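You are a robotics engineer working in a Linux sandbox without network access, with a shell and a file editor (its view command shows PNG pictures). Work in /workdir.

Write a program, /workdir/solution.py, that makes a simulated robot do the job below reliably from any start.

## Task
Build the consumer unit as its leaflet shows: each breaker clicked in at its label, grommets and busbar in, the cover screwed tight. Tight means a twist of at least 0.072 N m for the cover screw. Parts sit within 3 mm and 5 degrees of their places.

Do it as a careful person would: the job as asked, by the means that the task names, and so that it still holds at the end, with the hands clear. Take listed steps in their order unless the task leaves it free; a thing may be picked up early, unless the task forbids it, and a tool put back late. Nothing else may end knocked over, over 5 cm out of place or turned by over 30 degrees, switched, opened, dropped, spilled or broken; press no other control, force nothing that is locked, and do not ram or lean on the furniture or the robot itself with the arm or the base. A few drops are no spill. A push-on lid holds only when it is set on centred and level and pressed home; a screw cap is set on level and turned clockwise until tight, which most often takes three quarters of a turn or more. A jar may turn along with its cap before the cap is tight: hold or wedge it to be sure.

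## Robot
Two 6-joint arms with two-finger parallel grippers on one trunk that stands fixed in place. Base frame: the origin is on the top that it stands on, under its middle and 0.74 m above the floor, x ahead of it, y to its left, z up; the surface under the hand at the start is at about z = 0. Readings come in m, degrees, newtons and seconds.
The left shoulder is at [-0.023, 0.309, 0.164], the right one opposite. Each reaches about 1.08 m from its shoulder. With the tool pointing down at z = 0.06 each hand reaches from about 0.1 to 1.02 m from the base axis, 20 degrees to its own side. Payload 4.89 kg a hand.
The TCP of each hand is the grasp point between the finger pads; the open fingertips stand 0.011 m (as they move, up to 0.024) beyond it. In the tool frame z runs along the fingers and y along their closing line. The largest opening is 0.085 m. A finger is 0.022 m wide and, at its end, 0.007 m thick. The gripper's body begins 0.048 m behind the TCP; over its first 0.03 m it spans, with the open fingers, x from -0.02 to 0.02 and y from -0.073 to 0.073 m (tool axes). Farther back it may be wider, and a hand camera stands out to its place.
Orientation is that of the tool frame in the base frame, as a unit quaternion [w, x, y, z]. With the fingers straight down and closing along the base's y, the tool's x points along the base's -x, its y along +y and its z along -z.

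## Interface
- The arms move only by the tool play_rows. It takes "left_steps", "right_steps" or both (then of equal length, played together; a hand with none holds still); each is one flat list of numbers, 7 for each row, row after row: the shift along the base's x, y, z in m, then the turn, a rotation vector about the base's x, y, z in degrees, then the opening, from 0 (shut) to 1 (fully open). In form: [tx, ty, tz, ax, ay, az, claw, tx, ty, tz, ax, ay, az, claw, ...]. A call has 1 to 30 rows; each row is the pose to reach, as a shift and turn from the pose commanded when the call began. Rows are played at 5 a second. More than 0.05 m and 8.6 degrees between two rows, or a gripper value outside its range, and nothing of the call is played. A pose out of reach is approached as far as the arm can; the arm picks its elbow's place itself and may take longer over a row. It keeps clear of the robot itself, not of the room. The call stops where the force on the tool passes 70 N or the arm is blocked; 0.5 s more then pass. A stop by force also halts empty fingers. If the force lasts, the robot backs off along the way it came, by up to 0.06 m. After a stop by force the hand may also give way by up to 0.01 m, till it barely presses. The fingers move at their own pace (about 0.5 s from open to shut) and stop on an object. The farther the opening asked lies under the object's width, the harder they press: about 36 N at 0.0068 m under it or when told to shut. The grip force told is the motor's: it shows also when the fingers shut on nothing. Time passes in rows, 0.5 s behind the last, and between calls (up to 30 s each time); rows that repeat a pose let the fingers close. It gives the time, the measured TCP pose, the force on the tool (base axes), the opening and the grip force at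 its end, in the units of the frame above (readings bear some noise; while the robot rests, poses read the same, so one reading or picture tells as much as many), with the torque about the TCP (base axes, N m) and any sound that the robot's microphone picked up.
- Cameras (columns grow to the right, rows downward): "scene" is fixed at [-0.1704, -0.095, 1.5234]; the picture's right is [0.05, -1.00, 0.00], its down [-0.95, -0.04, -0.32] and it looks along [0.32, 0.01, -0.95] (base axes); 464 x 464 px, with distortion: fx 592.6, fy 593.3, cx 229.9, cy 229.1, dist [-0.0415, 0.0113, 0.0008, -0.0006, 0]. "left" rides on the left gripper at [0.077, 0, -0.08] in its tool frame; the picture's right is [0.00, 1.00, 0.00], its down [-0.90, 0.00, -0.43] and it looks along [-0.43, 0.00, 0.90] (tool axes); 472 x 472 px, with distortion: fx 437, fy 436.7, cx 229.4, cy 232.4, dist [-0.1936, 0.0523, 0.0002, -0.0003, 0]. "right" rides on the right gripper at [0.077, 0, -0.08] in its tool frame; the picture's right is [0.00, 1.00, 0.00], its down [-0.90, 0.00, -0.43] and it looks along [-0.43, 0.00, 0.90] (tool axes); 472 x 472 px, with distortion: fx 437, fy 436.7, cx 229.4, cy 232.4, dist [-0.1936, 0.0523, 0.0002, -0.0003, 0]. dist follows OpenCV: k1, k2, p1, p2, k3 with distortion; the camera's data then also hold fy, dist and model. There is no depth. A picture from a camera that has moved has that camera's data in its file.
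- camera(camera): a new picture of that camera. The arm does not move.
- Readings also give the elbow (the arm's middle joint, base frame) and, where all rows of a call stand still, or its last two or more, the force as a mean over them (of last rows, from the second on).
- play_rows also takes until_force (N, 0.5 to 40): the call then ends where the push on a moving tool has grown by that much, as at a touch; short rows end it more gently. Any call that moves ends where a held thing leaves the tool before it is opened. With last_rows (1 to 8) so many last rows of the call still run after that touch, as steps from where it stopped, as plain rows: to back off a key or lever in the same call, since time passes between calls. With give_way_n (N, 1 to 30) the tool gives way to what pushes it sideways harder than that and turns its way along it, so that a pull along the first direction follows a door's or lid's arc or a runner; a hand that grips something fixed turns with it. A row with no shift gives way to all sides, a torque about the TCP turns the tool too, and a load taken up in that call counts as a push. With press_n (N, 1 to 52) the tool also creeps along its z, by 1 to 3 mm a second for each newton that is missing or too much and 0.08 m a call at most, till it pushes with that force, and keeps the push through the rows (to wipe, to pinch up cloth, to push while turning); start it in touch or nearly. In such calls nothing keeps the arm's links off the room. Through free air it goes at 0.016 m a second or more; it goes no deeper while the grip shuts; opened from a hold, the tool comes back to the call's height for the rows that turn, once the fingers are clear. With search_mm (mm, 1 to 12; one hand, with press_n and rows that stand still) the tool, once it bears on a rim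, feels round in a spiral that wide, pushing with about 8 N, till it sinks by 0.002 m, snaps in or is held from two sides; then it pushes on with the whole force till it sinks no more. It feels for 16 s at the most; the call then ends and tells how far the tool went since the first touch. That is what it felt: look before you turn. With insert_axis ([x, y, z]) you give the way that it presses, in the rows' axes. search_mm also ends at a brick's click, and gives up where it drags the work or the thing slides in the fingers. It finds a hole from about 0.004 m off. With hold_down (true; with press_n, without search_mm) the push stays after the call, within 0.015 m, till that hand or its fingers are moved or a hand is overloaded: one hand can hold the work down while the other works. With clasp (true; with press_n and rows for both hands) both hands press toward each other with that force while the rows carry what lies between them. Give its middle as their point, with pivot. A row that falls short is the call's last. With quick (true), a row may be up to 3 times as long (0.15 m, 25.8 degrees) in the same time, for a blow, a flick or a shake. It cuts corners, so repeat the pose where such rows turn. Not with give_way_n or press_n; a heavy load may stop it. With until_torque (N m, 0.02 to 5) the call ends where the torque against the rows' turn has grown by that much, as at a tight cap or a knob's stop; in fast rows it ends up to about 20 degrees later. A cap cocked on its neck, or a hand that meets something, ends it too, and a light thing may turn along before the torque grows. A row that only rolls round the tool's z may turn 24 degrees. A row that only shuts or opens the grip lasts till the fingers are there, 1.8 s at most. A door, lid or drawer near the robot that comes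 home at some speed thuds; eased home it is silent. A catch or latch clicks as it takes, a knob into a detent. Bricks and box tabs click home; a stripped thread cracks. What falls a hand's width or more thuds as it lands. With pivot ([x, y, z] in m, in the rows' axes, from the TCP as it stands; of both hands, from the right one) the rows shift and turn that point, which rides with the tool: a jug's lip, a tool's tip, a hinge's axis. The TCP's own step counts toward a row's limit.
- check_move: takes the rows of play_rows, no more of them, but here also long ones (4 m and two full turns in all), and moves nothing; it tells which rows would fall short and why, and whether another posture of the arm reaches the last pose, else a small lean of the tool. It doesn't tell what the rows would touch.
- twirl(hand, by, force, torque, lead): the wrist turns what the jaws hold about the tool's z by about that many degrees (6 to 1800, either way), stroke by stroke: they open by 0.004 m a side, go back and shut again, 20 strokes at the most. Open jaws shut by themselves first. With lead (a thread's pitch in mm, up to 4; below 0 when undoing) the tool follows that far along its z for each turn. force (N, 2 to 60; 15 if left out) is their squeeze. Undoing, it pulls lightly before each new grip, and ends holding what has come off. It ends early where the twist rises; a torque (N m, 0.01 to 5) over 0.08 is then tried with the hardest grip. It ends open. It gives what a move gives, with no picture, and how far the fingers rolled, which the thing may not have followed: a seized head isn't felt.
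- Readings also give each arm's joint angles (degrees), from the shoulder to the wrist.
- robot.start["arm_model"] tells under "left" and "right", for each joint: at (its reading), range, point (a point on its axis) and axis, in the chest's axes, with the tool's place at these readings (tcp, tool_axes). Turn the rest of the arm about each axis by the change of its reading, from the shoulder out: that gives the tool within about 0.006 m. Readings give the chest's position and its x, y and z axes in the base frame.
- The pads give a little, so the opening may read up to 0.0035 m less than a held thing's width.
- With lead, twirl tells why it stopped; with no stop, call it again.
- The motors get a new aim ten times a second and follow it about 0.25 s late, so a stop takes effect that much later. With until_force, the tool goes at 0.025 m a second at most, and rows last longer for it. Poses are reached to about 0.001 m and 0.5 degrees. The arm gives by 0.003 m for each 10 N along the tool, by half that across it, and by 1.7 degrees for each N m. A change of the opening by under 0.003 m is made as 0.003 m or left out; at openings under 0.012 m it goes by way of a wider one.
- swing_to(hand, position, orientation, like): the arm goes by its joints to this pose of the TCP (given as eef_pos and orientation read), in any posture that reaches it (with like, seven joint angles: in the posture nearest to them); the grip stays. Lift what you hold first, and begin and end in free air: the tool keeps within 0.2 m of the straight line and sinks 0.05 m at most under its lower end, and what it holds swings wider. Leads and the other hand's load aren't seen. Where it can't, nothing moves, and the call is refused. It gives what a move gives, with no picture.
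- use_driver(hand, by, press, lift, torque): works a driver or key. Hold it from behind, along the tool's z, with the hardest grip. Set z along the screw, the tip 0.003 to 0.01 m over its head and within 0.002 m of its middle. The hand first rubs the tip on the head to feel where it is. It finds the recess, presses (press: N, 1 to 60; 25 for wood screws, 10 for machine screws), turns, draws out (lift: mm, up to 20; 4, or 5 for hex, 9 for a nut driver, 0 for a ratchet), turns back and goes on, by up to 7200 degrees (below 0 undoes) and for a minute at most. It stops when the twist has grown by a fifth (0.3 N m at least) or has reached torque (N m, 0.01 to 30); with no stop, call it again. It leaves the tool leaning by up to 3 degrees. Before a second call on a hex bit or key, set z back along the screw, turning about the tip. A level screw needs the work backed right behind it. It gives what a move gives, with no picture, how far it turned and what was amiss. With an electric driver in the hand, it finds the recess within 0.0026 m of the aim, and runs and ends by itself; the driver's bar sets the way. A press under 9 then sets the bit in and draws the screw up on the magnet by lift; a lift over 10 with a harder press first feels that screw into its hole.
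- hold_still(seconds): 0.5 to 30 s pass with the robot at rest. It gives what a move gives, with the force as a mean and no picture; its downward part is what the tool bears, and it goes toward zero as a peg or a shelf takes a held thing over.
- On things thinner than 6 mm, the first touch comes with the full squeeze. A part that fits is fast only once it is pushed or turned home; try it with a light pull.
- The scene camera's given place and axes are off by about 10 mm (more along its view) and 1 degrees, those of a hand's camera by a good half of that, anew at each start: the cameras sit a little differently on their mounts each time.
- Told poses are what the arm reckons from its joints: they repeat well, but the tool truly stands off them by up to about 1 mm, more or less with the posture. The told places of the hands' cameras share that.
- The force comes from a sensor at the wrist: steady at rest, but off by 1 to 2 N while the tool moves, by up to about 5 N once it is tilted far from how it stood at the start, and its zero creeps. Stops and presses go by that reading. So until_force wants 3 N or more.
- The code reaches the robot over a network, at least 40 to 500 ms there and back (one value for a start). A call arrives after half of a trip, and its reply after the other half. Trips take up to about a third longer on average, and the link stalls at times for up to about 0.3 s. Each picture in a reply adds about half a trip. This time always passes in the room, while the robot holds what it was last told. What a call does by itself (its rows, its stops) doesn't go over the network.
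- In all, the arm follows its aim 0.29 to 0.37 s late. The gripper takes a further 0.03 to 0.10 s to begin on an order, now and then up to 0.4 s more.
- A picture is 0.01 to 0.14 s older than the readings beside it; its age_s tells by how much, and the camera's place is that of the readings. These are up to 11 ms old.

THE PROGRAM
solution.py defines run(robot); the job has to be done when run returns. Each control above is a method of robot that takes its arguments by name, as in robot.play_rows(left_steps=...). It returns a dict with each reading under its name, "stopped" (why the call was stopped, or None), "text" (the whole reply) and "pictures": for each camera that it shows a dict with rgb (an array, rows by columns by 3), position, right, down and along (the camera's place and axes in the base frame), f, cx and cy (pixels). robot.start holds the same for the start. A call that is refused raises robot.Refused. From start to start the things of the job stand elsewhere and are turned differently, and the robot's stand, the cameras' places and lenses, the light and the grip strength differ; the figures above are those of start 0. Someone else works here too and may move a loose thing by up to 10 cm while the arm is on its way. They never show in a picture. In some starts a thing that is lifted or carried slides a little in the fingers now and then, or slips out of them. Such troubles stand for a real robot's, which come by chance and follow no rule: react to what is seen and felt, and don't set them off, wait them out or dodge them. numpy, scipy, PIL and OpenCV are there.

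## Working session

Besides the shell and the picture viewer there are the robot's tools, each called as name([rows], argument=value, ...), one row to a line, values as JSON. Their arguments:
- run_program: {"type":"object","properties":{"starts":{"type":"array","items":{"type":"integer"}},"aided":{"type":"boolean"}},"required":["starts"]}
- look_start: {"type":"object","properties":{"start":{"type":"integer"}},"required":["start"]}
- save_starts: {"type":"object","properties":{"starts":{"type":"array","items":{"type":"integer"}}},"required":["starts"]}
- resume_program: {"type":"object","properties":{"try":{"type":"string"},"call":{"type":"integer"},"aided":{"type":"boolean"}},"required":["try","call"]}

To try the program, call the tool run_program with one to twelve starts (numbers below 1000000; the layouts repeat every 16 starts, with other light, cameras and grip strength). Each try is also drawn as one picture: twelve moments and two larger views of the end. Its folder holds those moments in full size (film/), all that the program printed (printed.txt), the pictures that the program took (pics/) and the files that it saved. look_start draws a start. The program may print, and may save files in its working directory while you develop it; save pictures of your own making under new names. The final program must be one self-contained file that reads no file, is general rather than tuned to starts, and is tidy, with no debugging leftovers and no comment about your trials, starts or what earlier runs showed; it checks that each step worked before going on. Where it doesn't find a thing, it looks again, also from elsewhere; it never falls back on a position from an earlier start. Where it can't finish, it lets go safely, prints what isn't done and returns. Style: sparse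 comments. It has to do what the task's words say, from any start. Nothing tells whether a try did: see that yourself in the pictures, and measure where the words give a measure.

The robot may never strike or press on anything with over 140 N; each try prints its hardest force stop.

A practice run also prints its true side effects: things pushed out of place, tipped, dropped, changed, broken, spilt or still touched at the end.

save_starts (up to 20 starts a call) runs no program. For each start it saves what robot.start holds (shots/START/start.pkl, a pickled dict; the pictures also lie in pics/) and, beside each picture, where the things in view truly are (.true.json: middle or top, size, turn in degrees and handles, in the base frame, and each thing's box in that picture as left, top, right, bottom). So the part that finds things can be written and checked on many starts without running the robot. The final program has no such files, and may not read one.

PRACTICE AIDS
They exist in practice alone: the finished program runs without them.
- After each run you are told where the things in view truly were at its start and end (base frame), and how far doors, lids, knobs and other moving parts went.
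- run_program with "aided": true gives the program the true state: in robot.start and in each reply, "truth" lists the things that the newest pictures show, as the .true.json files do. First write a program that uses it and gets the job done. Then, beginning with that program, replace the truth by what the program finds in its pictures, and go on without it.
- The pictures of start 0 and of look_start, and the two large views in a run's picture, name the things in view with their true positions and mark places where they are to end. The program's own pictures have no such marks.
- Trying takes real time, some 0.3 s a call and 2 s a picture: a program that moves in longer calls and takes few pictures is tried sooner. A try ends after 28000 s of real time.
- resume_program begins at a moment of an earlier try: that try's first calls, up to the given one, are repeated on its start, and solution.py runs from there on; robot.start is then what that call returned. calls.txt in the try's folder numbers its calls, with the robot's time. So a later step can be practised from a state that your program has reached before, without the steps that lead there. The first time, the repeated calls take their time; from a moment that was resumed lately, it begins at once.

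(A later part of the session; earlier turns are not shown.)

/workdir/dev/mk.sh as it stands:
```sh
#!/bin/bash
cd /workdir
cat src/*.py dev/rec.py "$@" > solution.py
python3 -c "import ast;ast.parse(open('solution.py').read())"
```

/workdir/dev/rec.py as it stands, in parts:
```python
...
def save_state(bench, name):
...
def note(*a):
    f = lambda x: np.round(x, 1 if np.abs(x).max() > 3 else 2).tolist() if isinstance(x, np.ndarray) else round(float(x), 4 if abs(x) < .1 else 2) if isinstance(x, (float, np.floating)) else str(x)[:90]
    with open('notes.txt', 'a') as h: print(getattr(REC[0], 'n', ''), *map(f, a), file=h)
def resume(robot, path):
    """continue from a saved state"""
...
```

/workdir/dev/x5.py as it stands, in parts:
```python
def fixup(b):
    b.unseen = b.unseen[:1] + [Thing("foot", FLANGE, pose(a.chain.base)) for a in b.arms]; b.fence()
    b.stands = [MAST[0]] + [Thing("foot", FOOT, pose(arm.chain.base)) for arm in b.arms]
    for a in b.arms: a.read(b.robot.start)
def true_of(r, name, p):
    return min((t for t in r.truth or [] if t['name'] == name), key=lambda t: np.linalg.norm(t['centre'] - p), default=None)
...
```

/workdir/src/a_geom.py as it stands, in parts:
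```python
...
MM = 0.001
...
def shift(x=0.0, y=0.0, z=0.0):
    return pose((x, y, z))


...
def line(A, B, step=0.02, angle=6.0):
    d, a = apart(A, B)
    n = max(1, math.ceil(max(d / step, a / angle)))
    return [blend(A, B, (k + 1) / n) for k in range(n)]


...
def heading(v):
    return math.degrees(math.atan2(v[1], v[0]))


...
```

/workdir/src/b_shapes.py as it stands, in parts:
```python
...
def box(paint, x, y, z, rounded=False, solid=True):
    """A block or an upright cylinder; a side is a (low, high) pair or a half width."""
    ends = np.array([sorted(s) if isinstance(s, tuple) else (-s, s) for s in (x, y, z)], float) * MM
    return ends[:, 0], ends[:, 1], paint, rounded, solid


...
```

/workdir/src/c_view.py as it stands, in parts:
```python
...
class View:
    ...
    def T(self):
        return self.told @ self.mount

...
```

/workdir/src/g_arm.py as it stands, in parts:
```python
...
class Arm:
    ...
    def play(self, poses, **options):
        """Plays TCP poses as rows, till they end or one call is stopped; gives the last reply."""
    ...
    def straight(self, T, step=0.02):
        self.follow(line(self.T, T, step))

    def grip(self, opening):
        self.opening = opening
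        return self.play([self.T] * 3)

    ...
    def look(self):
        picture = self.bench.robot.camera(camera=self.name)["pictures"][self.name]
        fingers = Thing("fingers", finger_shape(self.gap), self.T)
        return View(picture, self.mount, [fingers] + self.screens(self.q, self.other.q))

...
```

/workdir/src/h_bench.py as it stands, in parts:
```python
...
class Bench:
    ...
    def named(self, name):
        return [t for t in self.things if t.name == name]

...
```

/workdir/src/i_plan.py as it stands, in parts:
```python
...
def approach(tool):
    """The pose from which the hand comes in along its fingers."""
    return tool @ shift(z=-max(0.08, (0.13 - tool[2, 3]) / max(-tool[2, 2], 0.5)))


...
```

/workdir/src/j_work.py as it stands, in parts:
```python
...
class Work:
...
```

```bash
cd /workdir; cat src/f_parts.py src/h_bench.py src/i_plan.py
```

```text
# ---------------------------------------------------------------- the parts and the ways to hold them

HALF_TURN = turn(rz(180))
RAIL_Z, SLOT_Y, SLOT_Z, NOTCH_Y, NOTCH_Z, RIM_Z, LID_Z = np.array([17.2, -35, 53.2, 73.45, 51, 82, 84.6]) * MM
NOTCHES, HOLES = np.array([-60, 0, 60]) * MM, np.array([-104, 104]) * MM
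BREAKERS = {"red": ("main switch", 2), "black": ("earth leakage breaker", 2), "purple": ("oven breaker", 1),
            "yellow": ("hob breaker", 1), "blue": ("socket breaker", 1), "orange": ("fan breaker", 1),
            "green": ("lighting breaker", 1), "white": ("blanking piece", 1)}


def resting(shape, R):
    return pose((0, 0, -(shape.corners @ R[2]).min()), R)


class Grip:
    """The TCP's pose on a part, the width that it holds, and the opening that it comes and goes with."""

    def __init__(self, T, width, opening, cost, final):
        self.T, self.width, self.opening, self.cost, self.final = T, width, opening, cost, final


def grips(across, width, spares, tips, cost=0.0, final=False, ahead=-Z):
    """tips holds (the middle of the fingertips in mm, the hand's lean from ahead about the closing line)."""
    found = []
    for (tip, lean), (k, spare), side in itertools.product(tips, enumerate(spares), (1, -1)):
        R = aiming(from_rotvec(math.radians(lean) * across) @ ahead, side * across)
        T = pose(np.array(tip) * MM - tip_reach(width * MM - 0.002) * R[:, 2], R)
        found.append(Grip(T, width * MM, (width + 2 * spare) * MM, cost + 0.3 * k + final * abs(lean) / 20, final))
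    return found


def leaning(leans, low):
    """Fingertips that lean both ways, with their lower corner at this height."""
    return [((0, 0, low + 11 * math.sin(math.radians(a))), s * a) for a in leans for s in (-1, 1)]


class Kind:
    def __init__(self, plain, rests, holds):
        self.plain, self.rests, self.grips = plain, rests, holds


def breaker_kind(ways):
    plain = breaker_shape(ways, None)
    holds = grips(Y, 44.2, (9, 5), [((x, 0, 49), 0) for x in ((-4, 4) if ways == 1 else (0,))], final=True)
    holds += grips(Y, 44.2, (9, 5), leaning((25, 45, 60, 90), 48.5))
    holds += grips(X, 18 * ways - 0.5, (7,), [((0, 0, 44), 0)] + leaning((25, 50), 42), 0.5)
    for s in (-1, 1):
        holds += grips(Z, 45.5, (8,), [((0, y, 22.75), a) for y in (-36, 36) for a in (-30, 0, 30)], 1.0, ahead=s * X)
    return Kind(plain, [resting(plain, R) for R in (rz(0), ry(90), rx(90))], holds)


def grommet_kind():
    holds = grips(Y, 9, (8, 4), [((0, 0, 14), 0)], final=True)
    holds += grips(Y, 9, (8, 4), [((x, 0, 18), 0) for x in (-5, 0, 5)], 0.5, True)
    holds += grips(Y, 9, (8, 4), leaning((25, 45), 12) + leaning((25,), 17))
    holds += grips(X, 34, (7,), [((0, 0, 16), 0)] + [((0, s * y, z), -s * a) for s in (-1, 1)
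                                                     for y, z, a in ((4.3, 12, 45), (-3.4, 15, 90))], 0.5)
    return Kind(GROMMET, [pose(), resting(GROMMET, rx(90))], holds)


def busbar_kind():
    def tab(*tips):
        return [((0, s * y, z), -s * a) for y, z, a in tips for s in (-1, 1)]

    holds = grips(X, 21.4, (7,), tab((3, 16, 0), (3.5, 18, 20), (5.4, 15.6, 35)), final=True)
    return Kind(BUSBAR, [pose(), resting(BUSBAR, rx(90))], holds + grips(X, 21.4, (7,), tab((-3.4, 26.5, 90), (1, 20, 65))))


def screw_kind():
    """In a tight place the hand leans, with a corner of the fingertips at the screw, and may be turned askew."""
    def cornered(x, across):
        edge = 11 * np.cross(Z, across)
        return [([x, 0, 0.5] + np.sign(a) * from_rotvec(math.radians(a) * across) @ edge, a)
                for a in (0, -15, 15, -30, 30, -40, 40, -50, 50, -60, 60)]

    lying = pose((0, 0, 0.0041), ry(79.5))
    holds = grips(Y, 8.9, (5,), [((8, 0, 0.5), 0)], final=True)
    for askew in (0, -15, 15, -30, 30, 90, 75, 105):
        across, side = rz(askew) @ Y, abs(askew) < 45
        holds += grips(across, 8.9 if side else 17.5, (5, 3.5), cornered(1.6 if side else -5.3, across),
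                       0.3 + abs(wrap(2 * askew) if side else askew - 90) / 60 + 0.7 * (not side))
    for grip in holds:
        grip.T = inv(lying) @ grip.T
    return Kind(SCREW, [lying], holds)


KINDS = {
    1: breaker_kind(1), 2: breaker_kind(2), "grommet": grommet_kind(), "busbar": busbar_kind(),
    "cover": Kind(COVER, [shift(z=0.006)], grips(Y, 11, (5,), [((0, 36.95, 7), 0)], final=True)),
    "screw": screw_kind(),
}


class Part(Thing):
    """goal is its pose in the box's frame, where it may stand in so many ways, evenly turned about z."""

    def __init__(self, name, kind, shape, T, ways):
        super().__init__(name, shape, T)
        self.kind, self.ways, self.goal, self.done = KINDS[kind], ways, None, False


# ---------------------------------------------------------------- what is on the table

def block_out(x, y, height):
    return Thing("unseen", Shape([box("grey", x, y, (0, height))], 10000), pose())


def lever_looks(thing, ways, views, others):
    """The colour at the lever's place, for both ways round that the breaker may stand."""
    shape = breaker_shape(ways, "red")
    return [contrast(tones(shape, T, views, others), "red", "white") for T in (thing.T, thing.T @ HALF_TURN)]


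def best_way_round(shape, T, views, others):
    fits = [fit(shape, place, views, reaches=(3, 2), others=others) for place in (T, T @ HALF_TURN)]
    return max(fits, key=lambda f: f[1])[0]


class Bench:
    """The robot, and what it knows of the table."""

    def __init__(self, robot):
        self.robot = robot
        self.arms = [Arm(self, name) for name in HANDS]
        self.things, self.views, self.floor = [], [], 0.27
        self.unseen = [block_out((710, 1500), 1500, 420)] + [Thing("foot", FLANGE, pose(a.chain.base)) for a in self.arms]
        self.stands = [MAST[0]] + [Thing("foot", FOOT, pose(arm.chain.base)) for arm in self.arms]

    def obstacles(self):
        return self.things + self.unseen

    def named(self, name):
        return [t for t in self.things if t.name == name]

    def besides(self, *things):
        return [t for t in self.things if t not in things]

    def find_box(self):
        for arm in self.arms:
            for x, y in itertools.product((0.35, 0.2, 0.5), (0, -0.22, 0.22, -0.44, 0.44)):
                view = arm.look_at((x, y, 0), 0.46, angles((10, 25)))
                if view is not None:
                    T, score, count = spot_box(view, np.array([x, y]), 0.1, pose(), 180)
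                    if score > 0.6 and count > 200:
                        return T
        raise Trouble("the box is nowhere to be seen")

    def calibrate(self, arm, T):
        views, side = [], np.sign(arm.chain.base[1])
        for sights in (((110, 25), (45, 45), (0, 5), (-45, 45), (-110, 25)), ((80, 15), (20, 30), (-20, 30), (-80, 15))):
            for yaw, lean in sights:
                views.append(arm.look_at(T[:3, 3] + 0.04 * Z, 0.36, angles((lean, 25), side * yaw + np.array([-20, 0, 20]))))
            views = [v for v in views if v]
            arm.box, score = calibrate(arm.mount, T, views)
            if score > 0.55:
                return views
        raise Trouble(f"the {arm.name} camera's pictures of the box don't agree")

    def survey(self):
        T = self.find_box()
        middle = T[:3, 3] * [1, 1, 0]
        self.area = (-0.06, middle[1] - 0.58), (0.67, middle[1] + 0.62)
        spots = [middle + [x, y, 0] for k, y in enumerate(np.linspace(-0.42, 0.42, 7))
                 for x in ((-0.22, 0.05), (0.05, -0.22))[k % 2]]
        for arm, own in zip(self.arms, (spots[6:], spots[:6][::-1])):
            self.views += self.calibrate(arm, T)
            self.views += [v for v in (arm.look_at(p, 0.41, angles((0, 15, 30))) for p in own) if v]
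            T = arm.box
        self.box = Thing("box", BASE, blend(self.arms[0].box, self.arms[1].box, 0.5))
        self.things = [self.box]
        self.take_stock()
        self.fence()

    def fence(self):
        """From here on the hands may go low, except beyond what has been looked at."""
        for (_, y), s in zip(self.area, (-1, 1)):
            self.unseen += [block_out((160, 1500), (y / MM, s * 2000), 70), block_out((440, 1500), (y / MM - s * 40, s * 2000), 275),
                            block_out(1500, (s * max(abs(y) / MM + 150, 720), s * 2000), 200)]
        self.floor = 0.1

    def take_stock(self):
        survey = Survey(self.views, *self.area)

        def add(*wanted, **options):
            found = survey.pick_out(wanted, self.things + self.stands, **options)
            self.things += found
            return found

        add(("cover", COVER, KINDS["cover"].rests, 1), least=0.65)
        add(("rack", RACK, [pose()], 1), least=0.65)
        add(("holder", HOLDER, [pose()], 1), least=0.65)
        survey.forget(self.things)
        for leaflet in add(("leaflet", LEAFLET, [pose((0, 0, 0.005), rx(55))], 1)):
            leaflet.shape = LEAFLET_BULK
        for block in add(("block", BLOCK, [pose()], 1)):
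            T = best_way_round(DRIVER, block.T @ shift(z=0.006), self.views, self.things)
            self.things.append(Thing("driver", DRIVER, T))
        survey.forget(self.named("leaflet") + self.named("driver"))
        add((1, KINDS[1].plain, KINDS[1].rests[:1], 6), (2, KINDS[2].plain, KINDS[2].rests[:2], 2), least=0.58)
        self.things += survey.foreign(self.things + self.stands)
        survey.forget(self.things)
        add(("grommet", GROMMET, [pose()], 3), ("busbar", BUSBAR, KINDS["busbar"].rests, 1), hints=self.slots(), least=0.53)
        survey.forget(self.things)
        self.specks = [p for _, p in survey.specks(8)]
        self.name_breakers()
        self.things = [Part(t.name, t.name, t.shape, t.T, 1 + (t.name != "cover")) if t.name in KINDS else t for t in self.things]
        for cover in self.named("cover"):
            cover.T = best_way_round(COVER, cover.T, self.views, self.besides(cover))

    def slots(self):
        """Where grommets and busbar may stand in their rack."""
        places = [("grommet", shift(x, 0, 0.008)) for x in (-0.14, -0.08, -0.02)] + [("busbar", shift(0.1, 0, 0.0075))]
        return [(name, T @ place) for rack in self.named("rack") for T in (rack.T, rack.T @ HALF_TURN) for name, place in places]

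    def name_breakers(self):
        for ways in (1, 2):
            found, paints = self.named(ways), [p for p in BREAKERS if BREAKERS[p][1] == ways]
            looks = [lever_looks(t, ways, self.views, self.besides(t)) for t in found]
            costs = [[(max if p == "white" else min)(unlikeness(r, p) for r in two) for p in paints] for two in looks]
            for i, k in zip(*linear_sum_assignment(np.reshape(costs, (-1, len(paints))))):
                paint = paints[k]
                shape = breaker_shape(ways, None if paint == "white" else paint)
                T = best_way_round(shape, found[i].T, self.views, self.besides(found[i]))
                self.things[self.things.index(found[i])] = Part(BREAKERS[paint][0], ways, shape, T, 1 + (paint == "white"))

    def read_labels(self):
        """The middle of each breaker's place along the rail, by the colours of the label strip."""
        paints, ways, costs = [p for p in BREAKERS for _ in range(BREAKERS[p][1])], np.arange(-81, 82, 18) * MM, []
        for x in ways:
            P = carry(self.box.T, [(x, 0.072, 0.044), (x, 0.072, 0.0505)])
            facing = [v for v in self.views if unit(v.T[:3, 3] - P[0]) @ self.box.T[:3, 1] < -0.3 and v.sees(P, [self.box]).all()]
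            if not facing:
                raise Trouble("the labels can't be read")
            ratio = np.median([np.log(np.divide(*(v.sample(v.project(P))[:, 0] + 1))) for v in facing], 0)
            costs.append([unlikeness(ratio, p) for p in paints])
        labels = np.array(paints)[linear_sum_assignment(costs)[1]]
        return {BREAKERS[p][0]: ways[labels == p].mean() for p in BREAKERS}


# ---------------------------------------------------------------- choosing a hand and a grip

CARRY_Z = 0.112


def approach(tool):
    """The pose from which the hand comes in along its fingers."""
    return tool @ shift(z=-max(0.08, (0.13 - tool[2, 3]) / max(-tool[2, 2], 0.5)))


def hoist(shape, T, tool):
    """The tool pose that takes a part at T clear of all that stands on the table."""
    if shape is SCREW and T[2, 3] < 0.02:
        return approach(tool)
    return shift(z=max(0.025, CARRY_Z - carry(T, shape.corners)[:, 2].min())) @ tool


class Move:
    def __init__(self, cost, arm, grip, target, final):
        self.cost, self.arm, self.grip, self.target, self.final = cost, arm, grip, target, final


class Planner:
    def __init__(self, bench, part, without=()):
        self.bench, self.part, self.without, self.spaces = bench, part, [part, *without], {}

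    def cost(self, arm, grip, T, least=0.002, from_robot=0.001):
        """How awkward it is to take or leave the part at T like this; infinite where it can't be done."""
        tool = T @ grip.T
        if tool[2, 2] > -0.12 or moved(tool, hand_balls(grip.width - 0.002))[:, 2].min() < 0.0003:
            return np.inf
        top = hoist(self.part.shape, T, tool)
        way = [arm.chain.ik(P, margin=5) for P in (tool, blend(tool, top, 0.025 / apart(tool, top)[0]), top, approach(tool))]
        if any(q is None or q[2] < 18 or not 14 < q[4] < 166 for q in way) or np.ptp(way, axis=0).max() > 70:
            return np.inf
        if (arm, grip.opening) not in self.spaces:
            self.spaces[arm, grip.opening] = arm.space(grip.opening, without=self.without)
        room = np.inf
        for q in way:
            gaps = self.spaces[arm, grip.opening].gaps(q)
            if gaps[0] < least or gaps[1] < from_robot or gaps[2] < 0:
                return np.inf
            room = min(room, gaps[0], gaps[1] + 0.003)
        return max(0, 1 - room / 0.01) + grip.cost + max(0, 40 - way[0][2]) / 40 + 0.3 * np.linalg.norm(tool[:3, 3] - arm.chain.base)

    def options(self, T, holds, least=0.002):
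        costs = [(self.cost(arm, grip, T, least), arm, grip) for arm, grip in holds]
        return [c for c in costs if c[0] < np.inf]

    def endings(self):
        """The ways to put the part in its place."""
        part, holds = self.part, list(itertools.product(self.bench.arms, self.part.kind.grips))
        goals = [part.goal @ turn(rz(360 * k / part.ways)) for k in range(part.ways)]
        return [Move(cost, arm, grip, goal, True) for goal in goals
                for cost, arm, grip in self.options(self.bench.box.T @ goal, [h for h in holds if h[1].final], 0.0005)]

    def spots(self, rest):
        """Free places on the table, the handiest first."""
        bench, shape = self.bench, self.part.shape
        (_, low), (_, high) = bench.area
        points = np.array(list(itertools.product(np.arange(0.12, 0.56, 0.02), np.arange(low + 0.12, high - 0.12, 0.02), [0.004])))
        solids = Solids([t for t in bench.obstacles() + bench.stands if t is not self.part])
        free = solids.gaps(np.c_[points, np.zeros(len(points))])
        way = np.linalg.norm(points - self.part.middle, axis=1) + np.linalg.norm(points - bench.box.middle, axis=1)
        rest, tried = pose(-carry(rest, shape.centre) * [1, 1, 0]) @ rest, []
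        for k in np.argsort(0.15 * way - np.minimum(free, 0.09)):
            if free[k] > 0.02 and all(np.linalg.norm(points[k] - p) > 0.035 for p in tried):
                tried.append(points[k])
                places = [pose(points[k] * [1, 1, 0], rz(yaw)) @ rest for yaw in range(0, 360, 30)]
                yield [T for T in places if solids.gaps(moved(T, part_balls(shape))).min() > 0.012]

    def next_move(self):
        """Straight to the part's place if one grip will do, else to a place from which it will."""
        part, endings = self.part, self.endings()
        starts = self.options(part.T, itertools.product(self.bench.arms, part.kind.grips))
        direct = [Move(cost + end.cost, arm, grip, end.target, True)
                  for cost, arm, grip in starts for end in endings if end.arm is arm and end.grip is grip]
        if direct:
            return min(direct, key=lambda m: m.cost)
        starts.sort(key=lambda s: s[0])
        onward = list({(end.arm, end.grip): 0 for end in endings})
        upright, as_now = part.kind.rests[0], pose((0, 0, part.T[2, 3]), part.T[:3, :3])
        as_now = resting(part.kind.plain, part.T[:3, :3]) if part.name in ("grommet", "busbar") else as_now
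        righting = [h for h in itertools.product(self.bench.arms, part.kind.grips) if 0.45 < -(upright @ h[1].T)[2, 2]]
        for rest, holds in ((as_now, onward), (upright, onward), (as_now, righting)):
            able = [s for s in starts if (rest @ s[2].T)[2, 2] < -0.45][:10]
            holds = [h for h in holds if (rest @ h[1].T)[2, 2] < -0.45]
            for places in itertools.islice(self.spots(rest), 25 if able and holds else 0):
                moves = [Move(first + cost + (T @ grip.T)[2, 2], arm, grip, T, False)
                         for T in places if any(self.cost(*h, T, 0.008, 0.008) < np.inf for h in holds)
                         for first, arm, grip in able for cost in [self.cost(arm, grip, T, 0.005)] if cost < np.inf]
                if moves:
                    return min(moves, key=lambda m: m.cost)
        return None
```

```bash
cd /workdir; cat dev/rec.py dev/x5.py dev/e3.py dev/e4.py dev/e5.py dev/ins.py dev/lib.py
```

```text
# ---- development only: recording
import pickle, time, sys, traceback, glob, os
class Rec:
    def __init__(s, robot, n=0):
        s.r, s.start, s.Refused, s.n = robot, robot.start, robot.Refused, n
        s.f = open('rec.pkl', 'ab'); s.put('start', {}, robot.start); s.log = open('log.txt', 'a'); s.clock = 0; s.truth = robot.start.get('truth')
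    def put(s, name, kw, reply):
        r = dict(reply)
        if r.get('pictures'): r['pictures'] = {k: dict(p, rgb=cv2.imencode('.png', np.asarray(p['rgb']))[1]) for k, p in r['pictures'].items()}
        pickle.dump((name, kw, r), s.f); s.f.flush()
    def __getattr__(s, name):
        if name.startswith('__'): raise AttributeError(name)
        def call(**kw):
            s.n += 1
            try: reply = getattr(s.r, name)(**kw)
            except s.Refused as e:
                s.put(name, kw, {'refused': str(e)}); print(s.n, name, 'REFUSED', e, file=s.log, flush=True); raise
            s.put(name, kw, reply); s.clock = reply.get('clock', s.clock); s.truth = reply.get('truth') or s.truth
            h = next((k[:-6] for k in kw if k.endswith('_steps')), kw.get('hand', kw.get('camera')))
            o = {k: v for k, v in kw.items() if not k.endswith('_steps')}
            t = reply['text']; t = t.split('chest axes')[-1].split('\n', 1)[1:] if 'chest axes' in t else [t]
            print(s.n, s.clock, name, h, len(kw.get(f'{h}_steps', [])) // 7, o, reply.get(f'{h}_eef_pos', ''), reply.get(f'{h}_ft_force', ''), reply.get(f'{h}_finger_gap', ''), ' | '.join(t).replace('\n', ' | ')[:600], file=s.log, flush=True)
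            return reply
        return call
def save_state(bench, name):
    r = bench.robot; bench.robot = None
    import io
    class P(pickle.Pickler):
        def persistent_id(s, o):
            if isinstance(o, type) and o.__name__ in globals() and globals()[o.__name__] is o: return ('g', o.__name__)
            if isinstance(o, Shape):
                for k, v in globals().items():
                    if v is o: return ('g', k)
    with open('state_%s_%d.pkl' % (name, r.n), 'wb') as f: P(f).dump(bench)
    bench.robot = r
def load_state(path):
    class U(pickle.Unpickler):
        def persistent_load(s, p): return globals()[p[1]]
    return U(open(path, 'rb')).load()
REC = [None]
def note(*a):
    f = lambda x: np.round(x, 1 if np.abs(x).max() > 3 else 2).tolist() if isinstance(x, np.ndarray) else round(float(x), 4 if abs(x) < .1 else 2) if isinstance(x, (float, np.floating)) else str(x)[:90]
    with open('notes.txt', 'a') as h: print(getattr(REC[0], 'n', ''), *map(f, a), file=h)
def resume(robot, path):
    """continue from a saved state"""
    path = glob.glob('/workdir/runs/' + path)[0]
    r = REC[0] = Rec(robot, int(path.split('_')[-1][:-4])); b = load_state(path); b.robot = r
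    for t in b.things:
        if isinstance(t, Part) and hasattr(t, 'twins'): t.ways = 1 + t.twins
        if isinstance(t, Part): t.kind = KINDS[t.name] if t.name in KINDS else KINDS[1 if t.shape.bounds[1, 0] < .01 else 2]
    return r, b
def fixup(b):
    b.unseen = b.unseen[:1] + [Thing("foot", FLANGE, pose(a.chain.base)) for a in b.arms]; b.fence()
    b.stands = [MAST[0]] + [Thing("foot", FOOT, pose(arm.chain.base)) for arm in b.arms]
    for a in b.arms: a.read(b.robot.start)
def true_of(r, name, p):
    return min((t for t in r.truth or [] if t['name'] == name), key=lambda t: np.linalg.norm(t['centre'] - p), default=None)
def find_screw(b, p):
    for a in sorted(b.arms, key=lambda a: abs(np.linalg.norm(p - a.chain.base) - 0.5)):
        v = a.look_at(p, 0.22, angles((15, 30, 0, 45)), b.things)
        if v is None: continue
        y = heading(a.T[:3, 0]) + 180
        vs = [v, a.look_at(p, 0.22, angles((30, 15, 45), [y + d for d in (-120, -90, -60, 60, 90, 120)]), b.things)]
        F = [fit(SCREW, pose(p * [1, 1, 0], rz(a)) @ shift(0.003) @ KINDS['screw'].rests[0], vs, spread((4, 4, .3), (.3, .3, 20)), reaches=(8, 5, 3, 2, 2), others=b.things, slack=0.5) for a in range(0, 360, 30)]
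        T, sc, c = max(F, key=lambda f: f[1]); note('screw', sc, carry(T, SCREW.centre) / MM, heading(T[:3, 2]), true_of(b.robot, 'cover screw', p))
        return Part('screw', 'screw', SCREW, pose(T[:3, 3] * [1, 1, 0], rz(heading(T[:3, 2]))) @ KINDS['screw'].rests[0], 24)
def run(robot):
    r = REC[0] = Rec(robot); t = time.time()
    b = Bench(r)
    try:
        b.survey(); b.labels = b.read_labels(); b.views = []; save_state(b, 'survey')
        w = Work(b)
        for g, x in zip(b.named('grommet'), NOTCHES):
            g.goal = shift(x, NOTCH_Y, NOTCH_Z); w.install(g, [(0, 0, 0.034)], (10, 25))
        save_state(b, 'grommet')
        for n, x in list(b.labels.items()):
            p = b.named(n)[0]; p.goal = shift(x, 0, RAIL_Z)
            w.install(p, [(0.002, 0, 0.066), (0, 0, 0.064), (0, 0, 0.008)] if x > .07 else [(0.002, 0, 0.012), (0, 0, 0.008)], (10, 20, 32)); save_state(b, 'breaker')
        p = b.named('busbar')[0]; p.goal = shift(.018, SLOT_Y, SLOT_Z); w.install(p, [(0, 0, 0.013)], (10, 20, 32)); save_state(b, 'busbar')
        p = b.named('cover')[0]; p.goal = shift(z=RIM_Z); w.install(p, [(0, 0, 0.012)], (8,)); save_state(b, 'cover')
    except Exception: print(traceback.format_exc()[-300:])
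    print('done', r.n, r.clock, time.time() - t)
def run(robot):
    r = REC[0] = Rec(robot); t = time.time()
    b = Bench(r)
    try:
        b.survey(); b.labels = b.read_labels(); b.views = []; save_state(b, 'survey')
        for p in b.specks[:5]:
            for a in sorted(b.arms, key=lambda a: abs(np.linalg.norm(p - a.chain.base) - 0.5)):
                v = a.look_at(p, 0.22, angles((15, 30, 0, 45)), b.things)
                if v is None: continue
                y = heading(a.T[:3, 0]) + 180
                a.look_at(p, 0.22, angles((30, 15, 45), [y + d for d in (-120, -90, -60, 60, 90, 120)]), b.things)
                note('speck', a.name, *p)
                break
    except Exception: print(traceback.format_exc()[-300:])
    print('done', r.n, r.clock, time.time() - t)
def run(robot):
    r, b = resume(robot, '014_start12/state_held_349.pkl'); fixup(b); w = Work(b)
    move, p = b.move, b.part; arm, grip = move.arm, move.grip
    goal = arm.box @ move.target @ grip.T
    for d, f, s in [((0.5,-0.4),6,0),((0.5,-0.4),10,0),((-1.3,0.2),6,0),((0.5,-0.4),6,2),((2,0),6,3),((-1,-2),6,3),((0,3),6,4),((0,0),6,2)]:
        at = lambda z: shift(d[0] * MM, d[1] * MM, (z + 7) * MM) @ goal
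        arm.play([shift(0.003, 0.003) @ at(6), at(6), at(4), at(4)]); F0 = arm.force
        reply = arm.play(line(arm.T, at(-9), 0.001), until_force=3)
        note('probe', d, bool(reply['stopped']), (arm.T - at(0))[:3, 3] / MM + [*d, 0], arm.force - F0)
        reply = arm.play([arm.T] * 6, press_n=f, insert_axis=[0, 0, -1], **({'search_mm': s} if s else {}))
        note('  press', f, s, reply['stopped'], (arm.T - at(0))[:3, 3] / MM + [*d, 0], arm.force - F0, reply['text'].split('\n')[-1]); arm.look()
        if d == (0, 0): break
        arm.play(line(arm.T, shift(z=at(8)[2, 3] - arm.T[2, 3]) @ arm.T, 0.004) + [shift(z=at(8)[2, 3] - arm.T[2, 3]) @ arm.T])
    arm.play([shift(z=0.0004 * (arm.force - F0)[2]) @ arm.T] * 2); note('eased', (arm.T - at(0))[:3, 3] / MM, arm.force - F0)
    arm.grip(grip.opening); arm.look(); arm.load = None
    arm.straight(arm.T @ shift(z=-0.02)); arm.look(); arm.straight(approach(arm.T)); arm.look()
    note(true_of(r, 'cover screw', goal[:3, 3]))
    p.T = b.box.T @ move.target; b.things.append(p); save_state(b, 'screw')
from t_det import *
def run_views(d,state='survey'):
    b=load_state(sorted(glob.glob(f'/workdir/runs/{d}/state_{state}_*.pkl'))[0]); b2,vs=views_of(d)
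    for a,a2 in zip(b.arms,b2.arms): a2.mount[:]=a.mount; a2.box=a.box
    return b,{v.call:v for v in vs}
def rviews(d,state):
    """views of any run (also resumed), with mounts from a saved state; keyed by call number"""
    b=load_state(glob.glob('/workdir/runs/'+state)[0]); recs=records(d); V={}
    try: n0=int(open(glob.glob(f'/workdir/runs/{d}/log.txt')[0]).readline().split()[0])-1
    except Exception: n0=0
    for k,(n,kw,r) in enumerate(recs):
        if 'left_eef_pos' in r:
            for a in b.arms: a.read(r)
        if n=='camera':
            a=b.arms[HANDS.index(kw['camera'])]
            class Rb: camera=staticmethod(lambda camera,r=r:decode(r))
            b.robot=Rb; v=a.look(); v.arm=a; v.call=k+n0; v.tool=a.T; v.gap=a.gap; v.truth=r.get('truth'); V[v.call]=v
    return b,V
def bgr(v,gam=.8): return (255*(np.clip(v.rgb,0,255)[...,::-1]/255)**gam).astype(np.uint8)
import glob,pickle,sys,os
sys.path.insert(0,'/workdir/dev')
for f in sorted(glob.glob('/workdir/src/*.py')): exec(compile(open(f).read(),f,'exec'))
from mont import mont
from show import load
def draw(view,things,scale=3,reach=2,crop=True,others=(),gam=0.8,size=None):
    im=(255*(np.clip(view.rgb,0,255)[...,::-1]/255)**gam).astype(np.uint8)
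    pts=[]
    for shape,T in things:
        e=Edges(shape,T,view,others)
        if len(e):
            e.search(T,reach); m,w,_,_=e.match(T,1.6); pts+=list(zip(e.uv,w/e.weight))
    o=np.zeros(2)
    if crop and pts:
        U=np.array([p[0] for p in pts]); c=(U.min(0)+U.max(0))/2; h=(U.max(0)-U.min(0)).max()/2+12
        o=c-h; scale=(size or 450)/(2*h); n=int(size or 450)
    else: n=int(472*scale)
    im=cv2.warpAffine(im,np.array([[scale,0,-o[0]*scale],[0,scale,-o[1]*scale]]),(n,n),flags=cv2.INTER_CUBIC)
    for uv,w in pts: cv2.circle(im,tuple(int(x) for x in np.round((uv-o)*scale*16)),18,(0,int(255*min(1,2*w)),int(255*min(1,2-2*w))),-1,cv2.LINE_AA,4)
    return im
```

```bash
cd /workdir; cat src/d_room.py src/e_find.py
```

```text
# ---------------------------------------------------------------- clearances

class Solids:
    """Posed blocks and cylinders, to measure distances to."""

    def __init__(self, things):
        rows = [(t.T[:3, :3], carry(t.T, t.shape.mid[k]), t.shape.half[k], t.shape.round[k])
                for t in things for k in np.flatnonzero(t.shape.solid)]
        R, mid, self.half, self.round = (np.array(c) for c in zip(*rows))
        self.axes = np.concatenate(R, 1)
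        self.offset = np.einsum("mij,mi->mj", R, mid).ravel()

    def gaps(self, balls):
        d = np.abs(balls[:, :3] @ self.axes - self.offset).reshape(len(balls), -1, 3)
        d[:, self.round, 0] = np.hypot(d[:, self.round, 0], d[:, self.round, 1])
        d[:, self.round, 1] = 0
        d -= self.half
        out = np.maximum(d, 0)
        return (np.sqrt((out * out).sum(-1)) + np.minimum(d.max(-1), 0)).min(1) - balls[:, 3]


def moved(T, balls):
    return np.c_[carry(T, balls[:, :3]), balls[:, 3]]


@functools.lru_cache(64)
def hand_balls(gap):
    """Balls that fill the gripper in the tool frame; the bulky ones have some room to spare."""
    tip, g = tip_reach(gap) / MM, gap / 2 / MM
    balls = [(0, 0, -105, 42), (0, 0, -140, 45), (83, 0, -92, 23), (58, 0, -103, 12),
             (-43, 0, -81, 21), (-43, 0, -99, 21), (0, 0, -67, 22)]
    for s in (-1, 1):
        balls += [(x, s * (g + 3.6), tip - z, 3.6) for x in (-7.4, 0, 7.4) for z in (3.6, 11, 18, 26, 34)]
        balls += [(x, s * (g + y), tip, 0) for x in (-11, 11) for y in (0, 7.2)]
        balls += [(0, s * (g + 7), tip - z, 7.5) for z in (13, 22, 31)]
        balls += [(x, s * (g + y), tip - z, 10) for x in (-10, 10) for y, z in ((8, 49), (20, 48))]
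        balls += [(0, s * 24, -72, 23), (0, s * 56, -68, 18), (0, s * (36 + 0.6 * g), tip - 66, 17)]
    return np.array(balls) * MM


@functools.lru_cache(64)
def part_balls(shape):
    """Small balls along the edges of a carried part."""
    P = shape.outline(shape.centre + X)[0]
    _, first = np.unique(np.round(P / 0.008), axis=0, return_index=True)
    P = np.r_[P[first], shape.corners] if not shape.round[shape.solid].any() else P[::2]
    return np.c_[P, np.zeros(len(P))]


def overlaps(thing, others):
    balls = moved(thing.T, np.r_[part_balls(thing.shape), [[*thing.shape.centre, 0]]])
    return bool(others) and Solids(others).gaps(balls).min() < -0.003


def finger_shape(gap):
    tip, g = tip_reach(gap) / MM, gap / 2 / MM
    pieces = []
    for s in (-1, 1):
        pieces += [box("black", 11.8, (s * (g - 0.7), s * (g + 8.5)), (tip - 39, tip + 0.8)),
                   box("black", 9, (s * g, s * (g + 15)), (tip - 39, tip - 3)),
                   box("black", 20, (s * (g - 2), s * (g + 32)), (-70, tip - 34))]
    return Shape(pieces, 1000)


def tube(r, length):
    return Shape([rod("grey", 0, 0, r, (0, length))], 1000)


FLANGE = tube(76, 30)
FOOT = Shape([rod("grey", 0, 0, 76, (0, 95), solid=False), rod("grey", 0, 0, 77, (37, 95)), rod("grey", 0, 0, 62, (37, 232))], 1000)
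HOUSING, UPPER_TUBE, ELBOW, FORE_TUBE = tube(63, 150), tube(52, 425), tube(60, 270), tube(44, 392)
WRIST_TUBE, KNUCKLE = tube(42, 250), tube(42, 160)
GRIPPER = Shape([rod("grey", 0, 0, 42, (-300, -78)), box("grey", 21, 74, (-90, 25)),
                 box("grey", (-57, 102), 20, (-112, -70))], 1000)
MAST = [Thing("mast", Shape([rod("grey", 0, 0, 48, (0, 80)), box("grey", (-100, 68), 28, (80, 104))], 1000), pose()),
        Thing("mast", tube(18, 1100), pose((0, 0, 0.1), ry(-14)))]
SELF_MARGIN = 0.016


def arm_things(chain, q):
    """The links, from the base to the hand."""
    T, side, shoulder, elbow, wrist, out = chain.frames(q)
    across = aiming(side, Z)
    links = [(FOOT, pose(chain.base)), (HOUSING, pose(shoulder + 0.062 * side, across)),
             (UPPER_TUBE, pose(shoulder + 0.138 * side, aiming(elbow - shoulder, side))),
             (FORE_TUBE, pose(elbow + 0.007 * side, aiming(wrist - elbow, side))),
             (ELBOW, pose(elbow - 0.058 * side, across)), (WRIST_TUBE, pose(wrist - 0.06 * side, across)),
             (KNUCKLE, pose(wrist + SIDE * side - 0.055 * out, aiming(out, side))), (GRIPPER, T)]
    return [Thing("arm", shape, place) for shape, place in links]


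def arm_balls(chain, q):
    """The tool pose, and balls along the upper arm, the forearm and the wrist."""
    T, side, shoulder, elbow, wrist, out = chain.frames(q)
    knuckle, top = wrist + SIDE * side, T[:3, 3] - HAND * T[:3, 2]

    def row(a, b, n, r):
        return np.c_[a + np.linspace(0, 1, n)[:, None] * (b - a), np.full(n, r)]

    upper = [row(shoulder + 0.1 * side, shoulder + 0.175 * side, 3, 0.066),
             row(shoulder + 0.138 * side, elbow + 0.138 * side, 8, 0.06), row(elbow - 0.02 * side, elbow + 0.17 * side, 4, 0.07)]
    fore = row(elbow, wrist, 9, 0.052)
    joints = [row(wrist - 0.025 * side, knuckle, 5, 0.05), row(knuckle - 0.025 * out, top, 4, 0.05),
              row(top - 0.025 * T[:3, 2], top + 0.07 * T[:3, 2], 4, 0.05)]
    return T, np.concatenate(upper), fore, np.concatenate(joints)


class Space:
    """Tells how clear of the room and of the robot a posture of one arm is."""

    def __init__(self, chain, things, other_arm, gap, load=None, floor=0.0):
        self.chain, self.floor = chain, floor
        self.room, self.robot = Solids(things), Solids(other_arm + MAST)
        self.hand = hand_balls(gap) if load is None else np.r_[hand_balls(gap), load]

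    def of_hand(self, T):
        return self.room.gaps(moved(T, self.hand)).min()

    def gaps(self, q):
        """To the room, to the robot itself, and down to the floor level."""
        T, upper, fore, wrist = arm_balls(self.chain, q)
        hand, own = moved(T, self.hand), arm_things(self.chain, q)
        balls = np.r_[hand, wrist, fore, upper]
        bulk = np.where(balls[:, 3] > 0.015, 0.007, 0)
        n, m = len(hand) + len(wrist), len(balls) - len(upper)
        robot = min((self.robot.gaps(balls) + bulk).min(), (Solids(own[:3]).gaps(balls[:n]) + bulk[:n]).min(),
                    Solids(own[3:4]).gaps(hand).min() + 0.007)
        return np.array([self.room.gaps(balls).min(), robot - SELF_MARGIN,
                         (balls[:m, 2] - balls[:m, 3]).min() - self.floor])


LEVERS = np.radians([0.6, 0.6, 0.5, 0.3, 0.27, 0.12])
WAY_MARGINS = np.array([0.018, 0.008, 0.0])


def effort(a, b):
    """Roughly how far the hand goes between two postures."""
    return np.linalg.norm((a - b) * LEVERS, axis=-1)


def route(space, start, goal, rounds=500):
    """Postures that lead from start to goal; near its ends the way may be as tight as they are."""
    ends = [(q, np.minimum(space.gaps(q) - 0.001, WAY_MARGINS)) for q in (start, goal)]

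    def fits(q):
        need = np.min([WAY_MARGINS] + [gaps for end, gaps in ends if effort(q, end) < 0.15], 0)
        return (space.gaps(q) >= need).all()

    def free(a, b):
        n = math.ceil(effort(a, b) / 0.02)
        return all(fits(a + (b - a) * k / n) for k in sorted(range(1, n + 1), key=lambda k: -(k & -k)))

    def shorten(way):
        if len(way) < 3:
            return way
        far = next(k for k in range(len(way) - 1, 0, -1) if k == 1 or free(way[0], way[k]))
        return way[:1] + shorten(way[far:])

    if free(start, goal):
        return [start, goal]
    for rise in (0.04, 0.1, 0.2):
        way = [start, *(space.chain.ik(shift(z=rise) @ space.chain.fk(q)) for q in (start, goal)), goal]
        if all(q is not None for q in way) and all(free(a, b) for a, b in zip(way, way[1:])):
            return shorten(way)
    rng, trees = np.random.default_rng(1), [[[start]], [[goal]]]
    for k in range(rounds):
        aim = start + rng.random(6) * (goal - start) + rng.normal(size=6) * (15 + k / 8) * [1, 0.6, 0.8, 0.8, 0.6, 1.5]
        aim = np.clip(aim, space.chain.limits[:, 0] + 5, space.chain.limits[:, 1] - 5)
        aim[4] = np.clip(aim[4], 8, 165)
        for side, longest in ((k % 2, 0.25), (1 - k % 2, np.inf)):
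            branch = min(trees[side], key=lambda way: effort(way[-1], aim))
            aim = branch[-1] + (aim - branch[-1]) * min(1, longest / max(effort(branch[-1], aim), 1e-9))
            if not free(branch[-1], aim):
                break
            trees[side].append(branch + [aim])
        else:
            return shorten(trees[0][-1] + trees[1][-1][-2::-1])
    return None


# ---------------------------------------------------------------- searching the table

CELL, BINS = 0.002, 12


def unveiled(view, things):
    """Which pixels show none of these things."""
    coarse = view.size // 4 + 1
    rays, eye = view.rays(np.indices(coarse).reshape(2, -1).T * 4.0), view.T[:3, 3]
    ground = eye + rays * (eye[2] / np.maximum(-rays[:, 2:], 0.1))
    free = in_sight(eye, ground, things).reshape(coarse)
    free = cv2.erode(free.astype(np.uint8), np.ones((3, 3), np.uint8))
    u, v = ((np.arange(n) + 2) // 4 for n in view.size)
    return free[np.ix_(u.clip(0, coarse[0] - 1), v.clip(0, coarse[1] - 1))].T > 0


def edge_rays(view, free):
    """The picture's edge points as pairs of rays, a step apart along the edge, and their strengths."""
    gx, gy = (cv2.Sobel(view.rgb, cv2.CV_32F, *d) / 8 for d in ((1, 0), (0, 1)))
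    xx, yy, xy = (gx * gx).sum(2), (gy * gy).sum(2), (gx * gy).sum(2)
    size = np.sqrt(xx + yy)
    v, u = np.nonzero((size > 1.5 * view.grain) & free)
    angle = np.arctan2(2 * xy[v, u], (xx - yy)[v, u]) / 2
    uv, normal = np.c_[u, v].astype(float), np.c_[np.cos(angle), np.sin(angle)]
    a, c = (ndimage.map_coordinates(size, (uv + s * normal).T[::-1], order=1) for s in (-1, 1))
    b = size[v, u]
    peak = (b >= a) & (b > c) & ((uv > 1) & (uv < view.size - 2)).all(1)
    uv = (uv + normal * (0.5 * (a - c) / np.where(peak, a - 2 * b + c, -1))[:, None])[peak]
    strength = (b ** 2 / (b ** 2 + (3 * view.grain) ** 2))[peak]
    return view.rays(uv), view.rays(uv + normal[peak, ::-1] * [-1, 1]), strength


class Survey:
    """Edges of many pictures, laid on level planes: at their own height they agree."""

    def __init__(self, views, low, high):
        self.views, self.low = views, np.array(low, float)
        self.size = np.ceil((np.array(high) - low) / CELL).astype(int)
        self.free = [unveiled(v, v.hides) for v in views]
        self.forget([])

    def forget(self, known):
        """Leaves out the edges that these things account for."""
        self.bare = [free & unveiled(v, known) for v, free in zip(self.views, self.free)]
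        self.rays, self.levels = [edge_rays(v, bare) for v, bare in zip(self.views, self.bare)], {}

    def grid(self, every, z):
        coarse = self.size // every + 1
        return np.c_[self.low + np.indices(coarse).reshape(2, -1).T * every * CELL, np.full(coarse.prod(), z)], coarse

    def spread_out(self, values, coarse, every):
        warp = np.array([[every, 0, 0], [0, every, 0]], float)
        return cv2.warpAffine(values.reshape(coarse).astype(np.float32), warp, tuple(map(int, self.size[::-1])),
                              borderMode=cv2.BORDER_REPLICATE)

    def cover(self, z):
        """How many pictures show each cell of this level."""
        (grid, coarse), count = self.grid(6, z), 0
        for view, free in zip(self.views, self.free):
            uv = view.project(grid)
            u, v = np.clip(uv, 0, view.size - 1).astype(int).T
            count = count + (free[v, u] & ((uv > 1) & (uv < view.size - 2)).all(1))
        return self.spread_out(count, coarse, 6)

    def level(self, z):
        z = round(z / 0.003) * 0.003
        if z not in self.levels:
            total = np.zeros((*self.size, BINS), np.float32)
            for view, (a, b, strength) in zip(self.views, self.rays):
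                eye = view.T[:3, 3]
                p, q = (eye[:2] + r[:, :2] * ((z - eye[2]) / np.minimum(r[:, 2], -1e-3))[:, None] for r in (a, b))
                cell = np.round((p - self.low) / CELL).astype(int)
                keep = ((cell >= 0) & (cell < self.size)).all(1) & (a[:, 2] < -0.4)
                if not keep.any():
                    continue
                bins = np.arctan2(*(q - p)[keep].T[::-1]) / np.pi * BINS
                first = cell[keep].min(0)
                i, j = (cell[keep] - first).T
                marks = np.zeros((i.max() + 1, j.max() + 1, BINS), np.float32)
                for k in (np.floor(bins), np.ceil(bins)):
                    np.maximum.at(marks, (i, j, k.astype(int) % BINS), strength[keep])
                marks = cv2.addWeighted(marks, 1 / 3, cv2.dilate(marks, np.ones((3, 3), np.uint8)), 2 / 3, 0)
                total[first[0]:first[0] + len(marks), first[1]:first[1] + marks.shape[1]] += marks
            total = np.ascontiguousarray(total.transpose(2, 0, 1)) / (np.maximum(self.cover(z), 1) + 0.7)
            self.levels[z] = (100 * np.clip(total - cv2.blur(total.mean(0), (9, 9)), 0, 1)).astype(np.uint8)
        return self.levels[z]

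    def sweep(self, shape, rest, most, span=180, taken=()):
        """The likeliest poses of a shape that rests like this, with their shares of matching edges."""
        centre = carry(rest, shape.centre) * [1, 1, 0]
        points, tangents = shape.outline(carry(inv(rest), centre + Z))
        P, along = carry(rest, points) - centre, tangents @ rest[:3, :3].T
        eyes = [carry(inv(rest), centre + rz(a) @ [0.3, 0, 1]) for a in range(45, 360, 90)]
        open_sky = sum(shape.cast(eye, points - eye)[0] > 1 - 0.8 * MM for eye in eyes)
        keep = np.flatnonzero((np.abs(along[:, 2]) < 0.9) & (open_sky >= 3) & (P[:, 2] < 0.085))
        keep = keep[np.unique(np.linspace(0, len(keep) - 1, 70).astype(int))]
        P, along = P[keep], along[keep]
        radius = np.hypot(P[:, 0], P[:, 1]).max()
        size = np.ptp(P, axis=0)
        slim = [1.1 * size[0], 0] if size[0] > 1.5 * size[1] and size[1] < 0.03 else None
        pad, (n, m) = int(radius / CELL) + 2, self.size
        maps = {z: np.pad(self.level(z), ((0, 0), (pad, pad), (pad, pad))) for z in set(P[:, 2].round(3))}
        best, yaws = np.zeros((n, m), np.uint16), np.zeros((n, m), np.float32)
        for yaw in np.linspace(-span, span, math.ceil(2 * span / min(10, math.degrees(0.004 / radius))) + 1):
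            cells = np.round((P @ rz(yaw).T)[:, :2] / CELL).astype(int) + pad
            bins = np.round((np.arctan2(along[:, 1], along[:, 0]) + math.radians(yaw)) / np.pi * BINS).astype(int)
            total = np.zeros((n, m), np.uint16)
            for z, k, (i, j) in zip(P[:, 2].round(3), bins % BINS, cells):
                total += maps[z][k, i:i + n, j:j + m]
            if slim:
                step = np.round(rz(yaw)[:2, :2] @ slim / CELL).astype(int)
                total = cv2.subtract(total, (np.roll(total, step, (0, 1)) + np.roll(total, -step, (0, 1))) // 3)
            yaws[total > best] = yaw
            best = np.maximum(best, total)
        for thing in taken:
            self.fill(best, carry(thing.T, thing.shape.corners), 0)
        found = []
        for _ in range(most):
            i, j = np.unravel_index(best.argmax(), best.shape)
            place = pose([*(self.low + CELL * np.array([i, j])), 0], rz(yaws[i, j]))
            found.append((best[i, j] / 100 / len(P), place @ pose(-centre) @ rest))
            cv2.circle(best, (int(j), int(i)), 5, 0, -1)
        return found

    def pick_out(self, wanted, known, least=0.55, hints=()):
        """The things that show best; wanted holds (name, shape, rests, how many), hints (name, pose)."""
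        found, things = [], []
        for name, shape, rests, count in wanted:
            guesses = [T for rest in rests for _, T in self.sweep(shape, rest, count + 2, taken=known)]
            for T in guesses + [T for hinted, T in hints if hinted == name]:
                T, score, seen = fit(shape, T, self.views, reaches=(5, 3, 2, 2), others=known)
                found.append((score * (seen > 25), count, Thing(name, shape, T)))
        for score, count, thing in sorted(found, key=lambda f: -f[0]):
            if score > least and sum(t.name == thing.name for t in things) < count and not overlaps(thing, things):
                things.append(thing)
        return things

    def specks(self, most):
        """Small, lone, glinting spots on the bare table, the plainest first."""
        grid, coarse = self.grid(1, 0.003)
        total, count = np.zeros((2, *coarse), np.float32)
        for view, bare in zip(self.views, self.bare):
            light = np.log(view.rgb.mean(2) + 8)
            busy = cv2.GaussianBlur(np.abs(light - cv2.GaussianBlur(light, (0, 0), 2.5)), (0, 0), 1.5)
            uv = view.project(grid).reshape(*coarse, 2).astype(np.float32)
            shown = cv2.remap(bare.astype(np.float32), uv, None, cv2.INTER_NEAREST)
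            total += shown * np.sqrt(cv2.remap(busy, uv, None, cv2.INTER_LINEAR))
            count += shown
        busy = (total / (count + 0.1)) ** 2
        ring = np.abs(np.hypot(*np.indices((21, 21)) - 10) - 8.5) < 1.5
        lone = cv2.GaussianBlur(busy, (0, 0), 2) - 0.6 * cv2.dilate(busy, ring.astype(np.uint8))
        lone[cv2.erode(count, np.ones((3, 3), np.uint8)) < 1] = 0
        found = []
        for _ in range(most):
            i, j = np.unravel_index(lone.argmax(), lone.shape)
            found.append((float(lone[i, j]), np.array([*(self.low + CELL * np.array([i, j])), 0.003])))
            cv2.circle(lone, (int(j), int(i)), 7, 0, -1)
        return found

    def fill(self, chart, points, value):
        cells = np.round((points[:, :2] - self.low) / CELL).astype(np.int32)[:, ::-1]
        cv2.fillConvexPoly(chart, cv2.convexHull(np.ascontiguousarray(cells)), value)

    def foreign(self, things):
        """Blocks around the coloured patches of the table that no known thing accounts for."""
        grid, coarse = self.grid(3, 0.01)
        seen, coloured = np.zeros((2, len(grid)))
        for view in self.views:
            free = view.sees(grid, things)
            if free.sum() > 100:
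                colours = np.log(view.sample(view.project(grid[free]))[:, 0] + 8)
                hues = colours[:, [0, 2]] - colours[:, [1]]
                seen[free] += 1
                coloured[free] += np.linalg.norm(hues - np.median(hues, 0), axis=1) > 0.2
        mask = (self.spread_out(coloured > 0.7 * seen, coarse, 3) > 0.5).astype(np.uint8)
        mask = cv2.morphologyEx(mask, cv2.MORPH_OPEN, np.ones((7, 7), np.uint8))
        blocks = []
        for outline in cv2.findContours(mask, cv2.RETR_EXTERNAL, cv2.CHAIN_APPROX_SIMPLE)[0]:
            middle, size, yaw = cv2.minAreaRect(np.ascontiguousarray(outline[..., ::-1]))
            a, b = np.array(size) * CELL / 2 / MM
            if min(a, b) > 16:
                shape = Shape([box("wood", a + 3, b + 3, (0, 25)), box("wood", a - 15, b - 15, (0, 85))], 1000)
                blocks.append(Thing("foreign", shape, pose([*(self.low + CELL * np.array(middle)), 0], rz(yaw))))
        return blocks


ROUGH = spread((20, 20, 10), (0.8, 0.8, 5))


def spot_box(view, around, reach, rest, span):
    """Where one picture, taken at its word, has the box."""
    guesses = Survey([view], around[:2] - reach - 0.15, around[:2] + reach + 0.15).sweep(BASE, rest, 3, span)
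    fits = [fit(BASE, T @ turn(rz(a)), [view], ROUGH, reaches=(8, 6, 4, 3, 2, 2)) for _, T in guesses for a in (0, 180)]
    return max(fits, key=lambda f: f[1] * f[2] ** 0.3)


def calibrate(mount, T, views):
    """Fits the box and the hand camera's true place together; mount is changed in place."""
    mount[:] = np.eye(4)
    pinned = []
    for view in views:
        place, score, _ = spot_box(view, T[:3, 3], 0.02, turn(rz(heading(T[:3, 0]))), 2)
        if score > 0.5:
            pinned.append((place, Edges(BASE, place, view).pin(place)))
    if len(pinned) < 3:
        return T, 0.0
    yaw = heading(sum(place[:3, 0] for place, _ in pinned))
    pinned = [e for place, e in pinned if place[:3, 0] @ rz(yaw)[:, 0] > 0]
    T = T0 = pose(T[:3, 3] * [1, 1, 0], rz(yaw))
    x, sigma = np.zeros(12), np.r_[spread((30, 30, 0.5), (0.2, 0.2, 10)), spread((5, 5, 9), (0.6, 0.6, 0.6))]
    for reach in (100, 20, 4, 3, 2):
        seen = pinned if reach > 10 else [Edges(BASE, T, v).search(T, reach) for v in views]
        for width in (0.8, 0.55, 0.4):
            H, b = np.diag(sigma ** -2.0), -x / sigma ** 2
            for e in seen:
                miss, w, P, slope = e.match(T, width * reach)
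                J = np.c_[twist_rows(P, slope, T[:3, 3], np.eye(3)),
                          -twist_rows(P, slope, e.view.T[:3, 3], e.view.told[:3, :3])]
                H += J.T @ (J * w[:, None])
                b += J.T @ (miss * w)
            x = x + np.linalg.solve(H, b)
            T, mount[:] = nudge(T0, x[:6], T0[:3, 3], np.eye(3)), pose(x[6:9], from_rotvec(x[9:]))
    return T, sorted(e.match(T, 1.6)[1].sum() / max(e.weight.sum(), 1) for e in seen)[1]
```

```bash
cd /workdir; cat > dev/e6.py <<'EOF'
def run(robot):
    r, b = resume(robot, '014_start12/state_held_349.pkl'); fixup(b); w = Work(b)
    move, p = b.move, b.part; arm, grip = move.arm, move.grip
    goal = arm.box @ move.target @ grip.T
    for d in [(0.2, 1.0), (0.6, 0.6), (-0.3, 0.8), (0.3, 1.5)]:
        at = lambda z: shift(d[0] * MM, d[1] * MM, (z + 7) * MM) @ goal
        arm.play([shift(0.003, 0.003) @ at(6), at(6), at(4), at(4)]); F0 = arm.force
        reply = arm.play(line(arm.T, at(-9), 0.001), until_force=3)
        z = (arm.T - at(0))[2, 3] / MM
        note('probe', d, bool(reply['stopped']), (arm.T - at(0))[:3, 3] / MM + [*d, 0], arm.force - F0); arm.look()
        if z < -4.5: break
        arm.play(line(arm.T, shift(z=at(8)[2, 3] - arm.T[2, 3]) @ arm.T, 0.004) + [shift(z=at(8)[2, 3] - arm.T[2, 3]) @ arm.T])
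    arm.grip(grip.opening); arm.look(); arm.load = None
    arm.straight(arm.T @ shift(z=-0.02)); arm.look(); arm.straight(approach(arm.T)); arm.look()
    note(true_of(r, 'cover screw', goal[:3, 3]))
    p.T = b.box.T @ move.target; b.things.append(p); save_state(b, 'screw')
    d = b.named('driver')[0]; note('driver', d.T[:3, 3], heading(d.T[:3, 0]), b.named('block')[0].T[:3, 3], b.box.T[:3, 3])
EOF
dev/mk.sh dev/x5.py dev/e6.py
```

```text
(no output)
```

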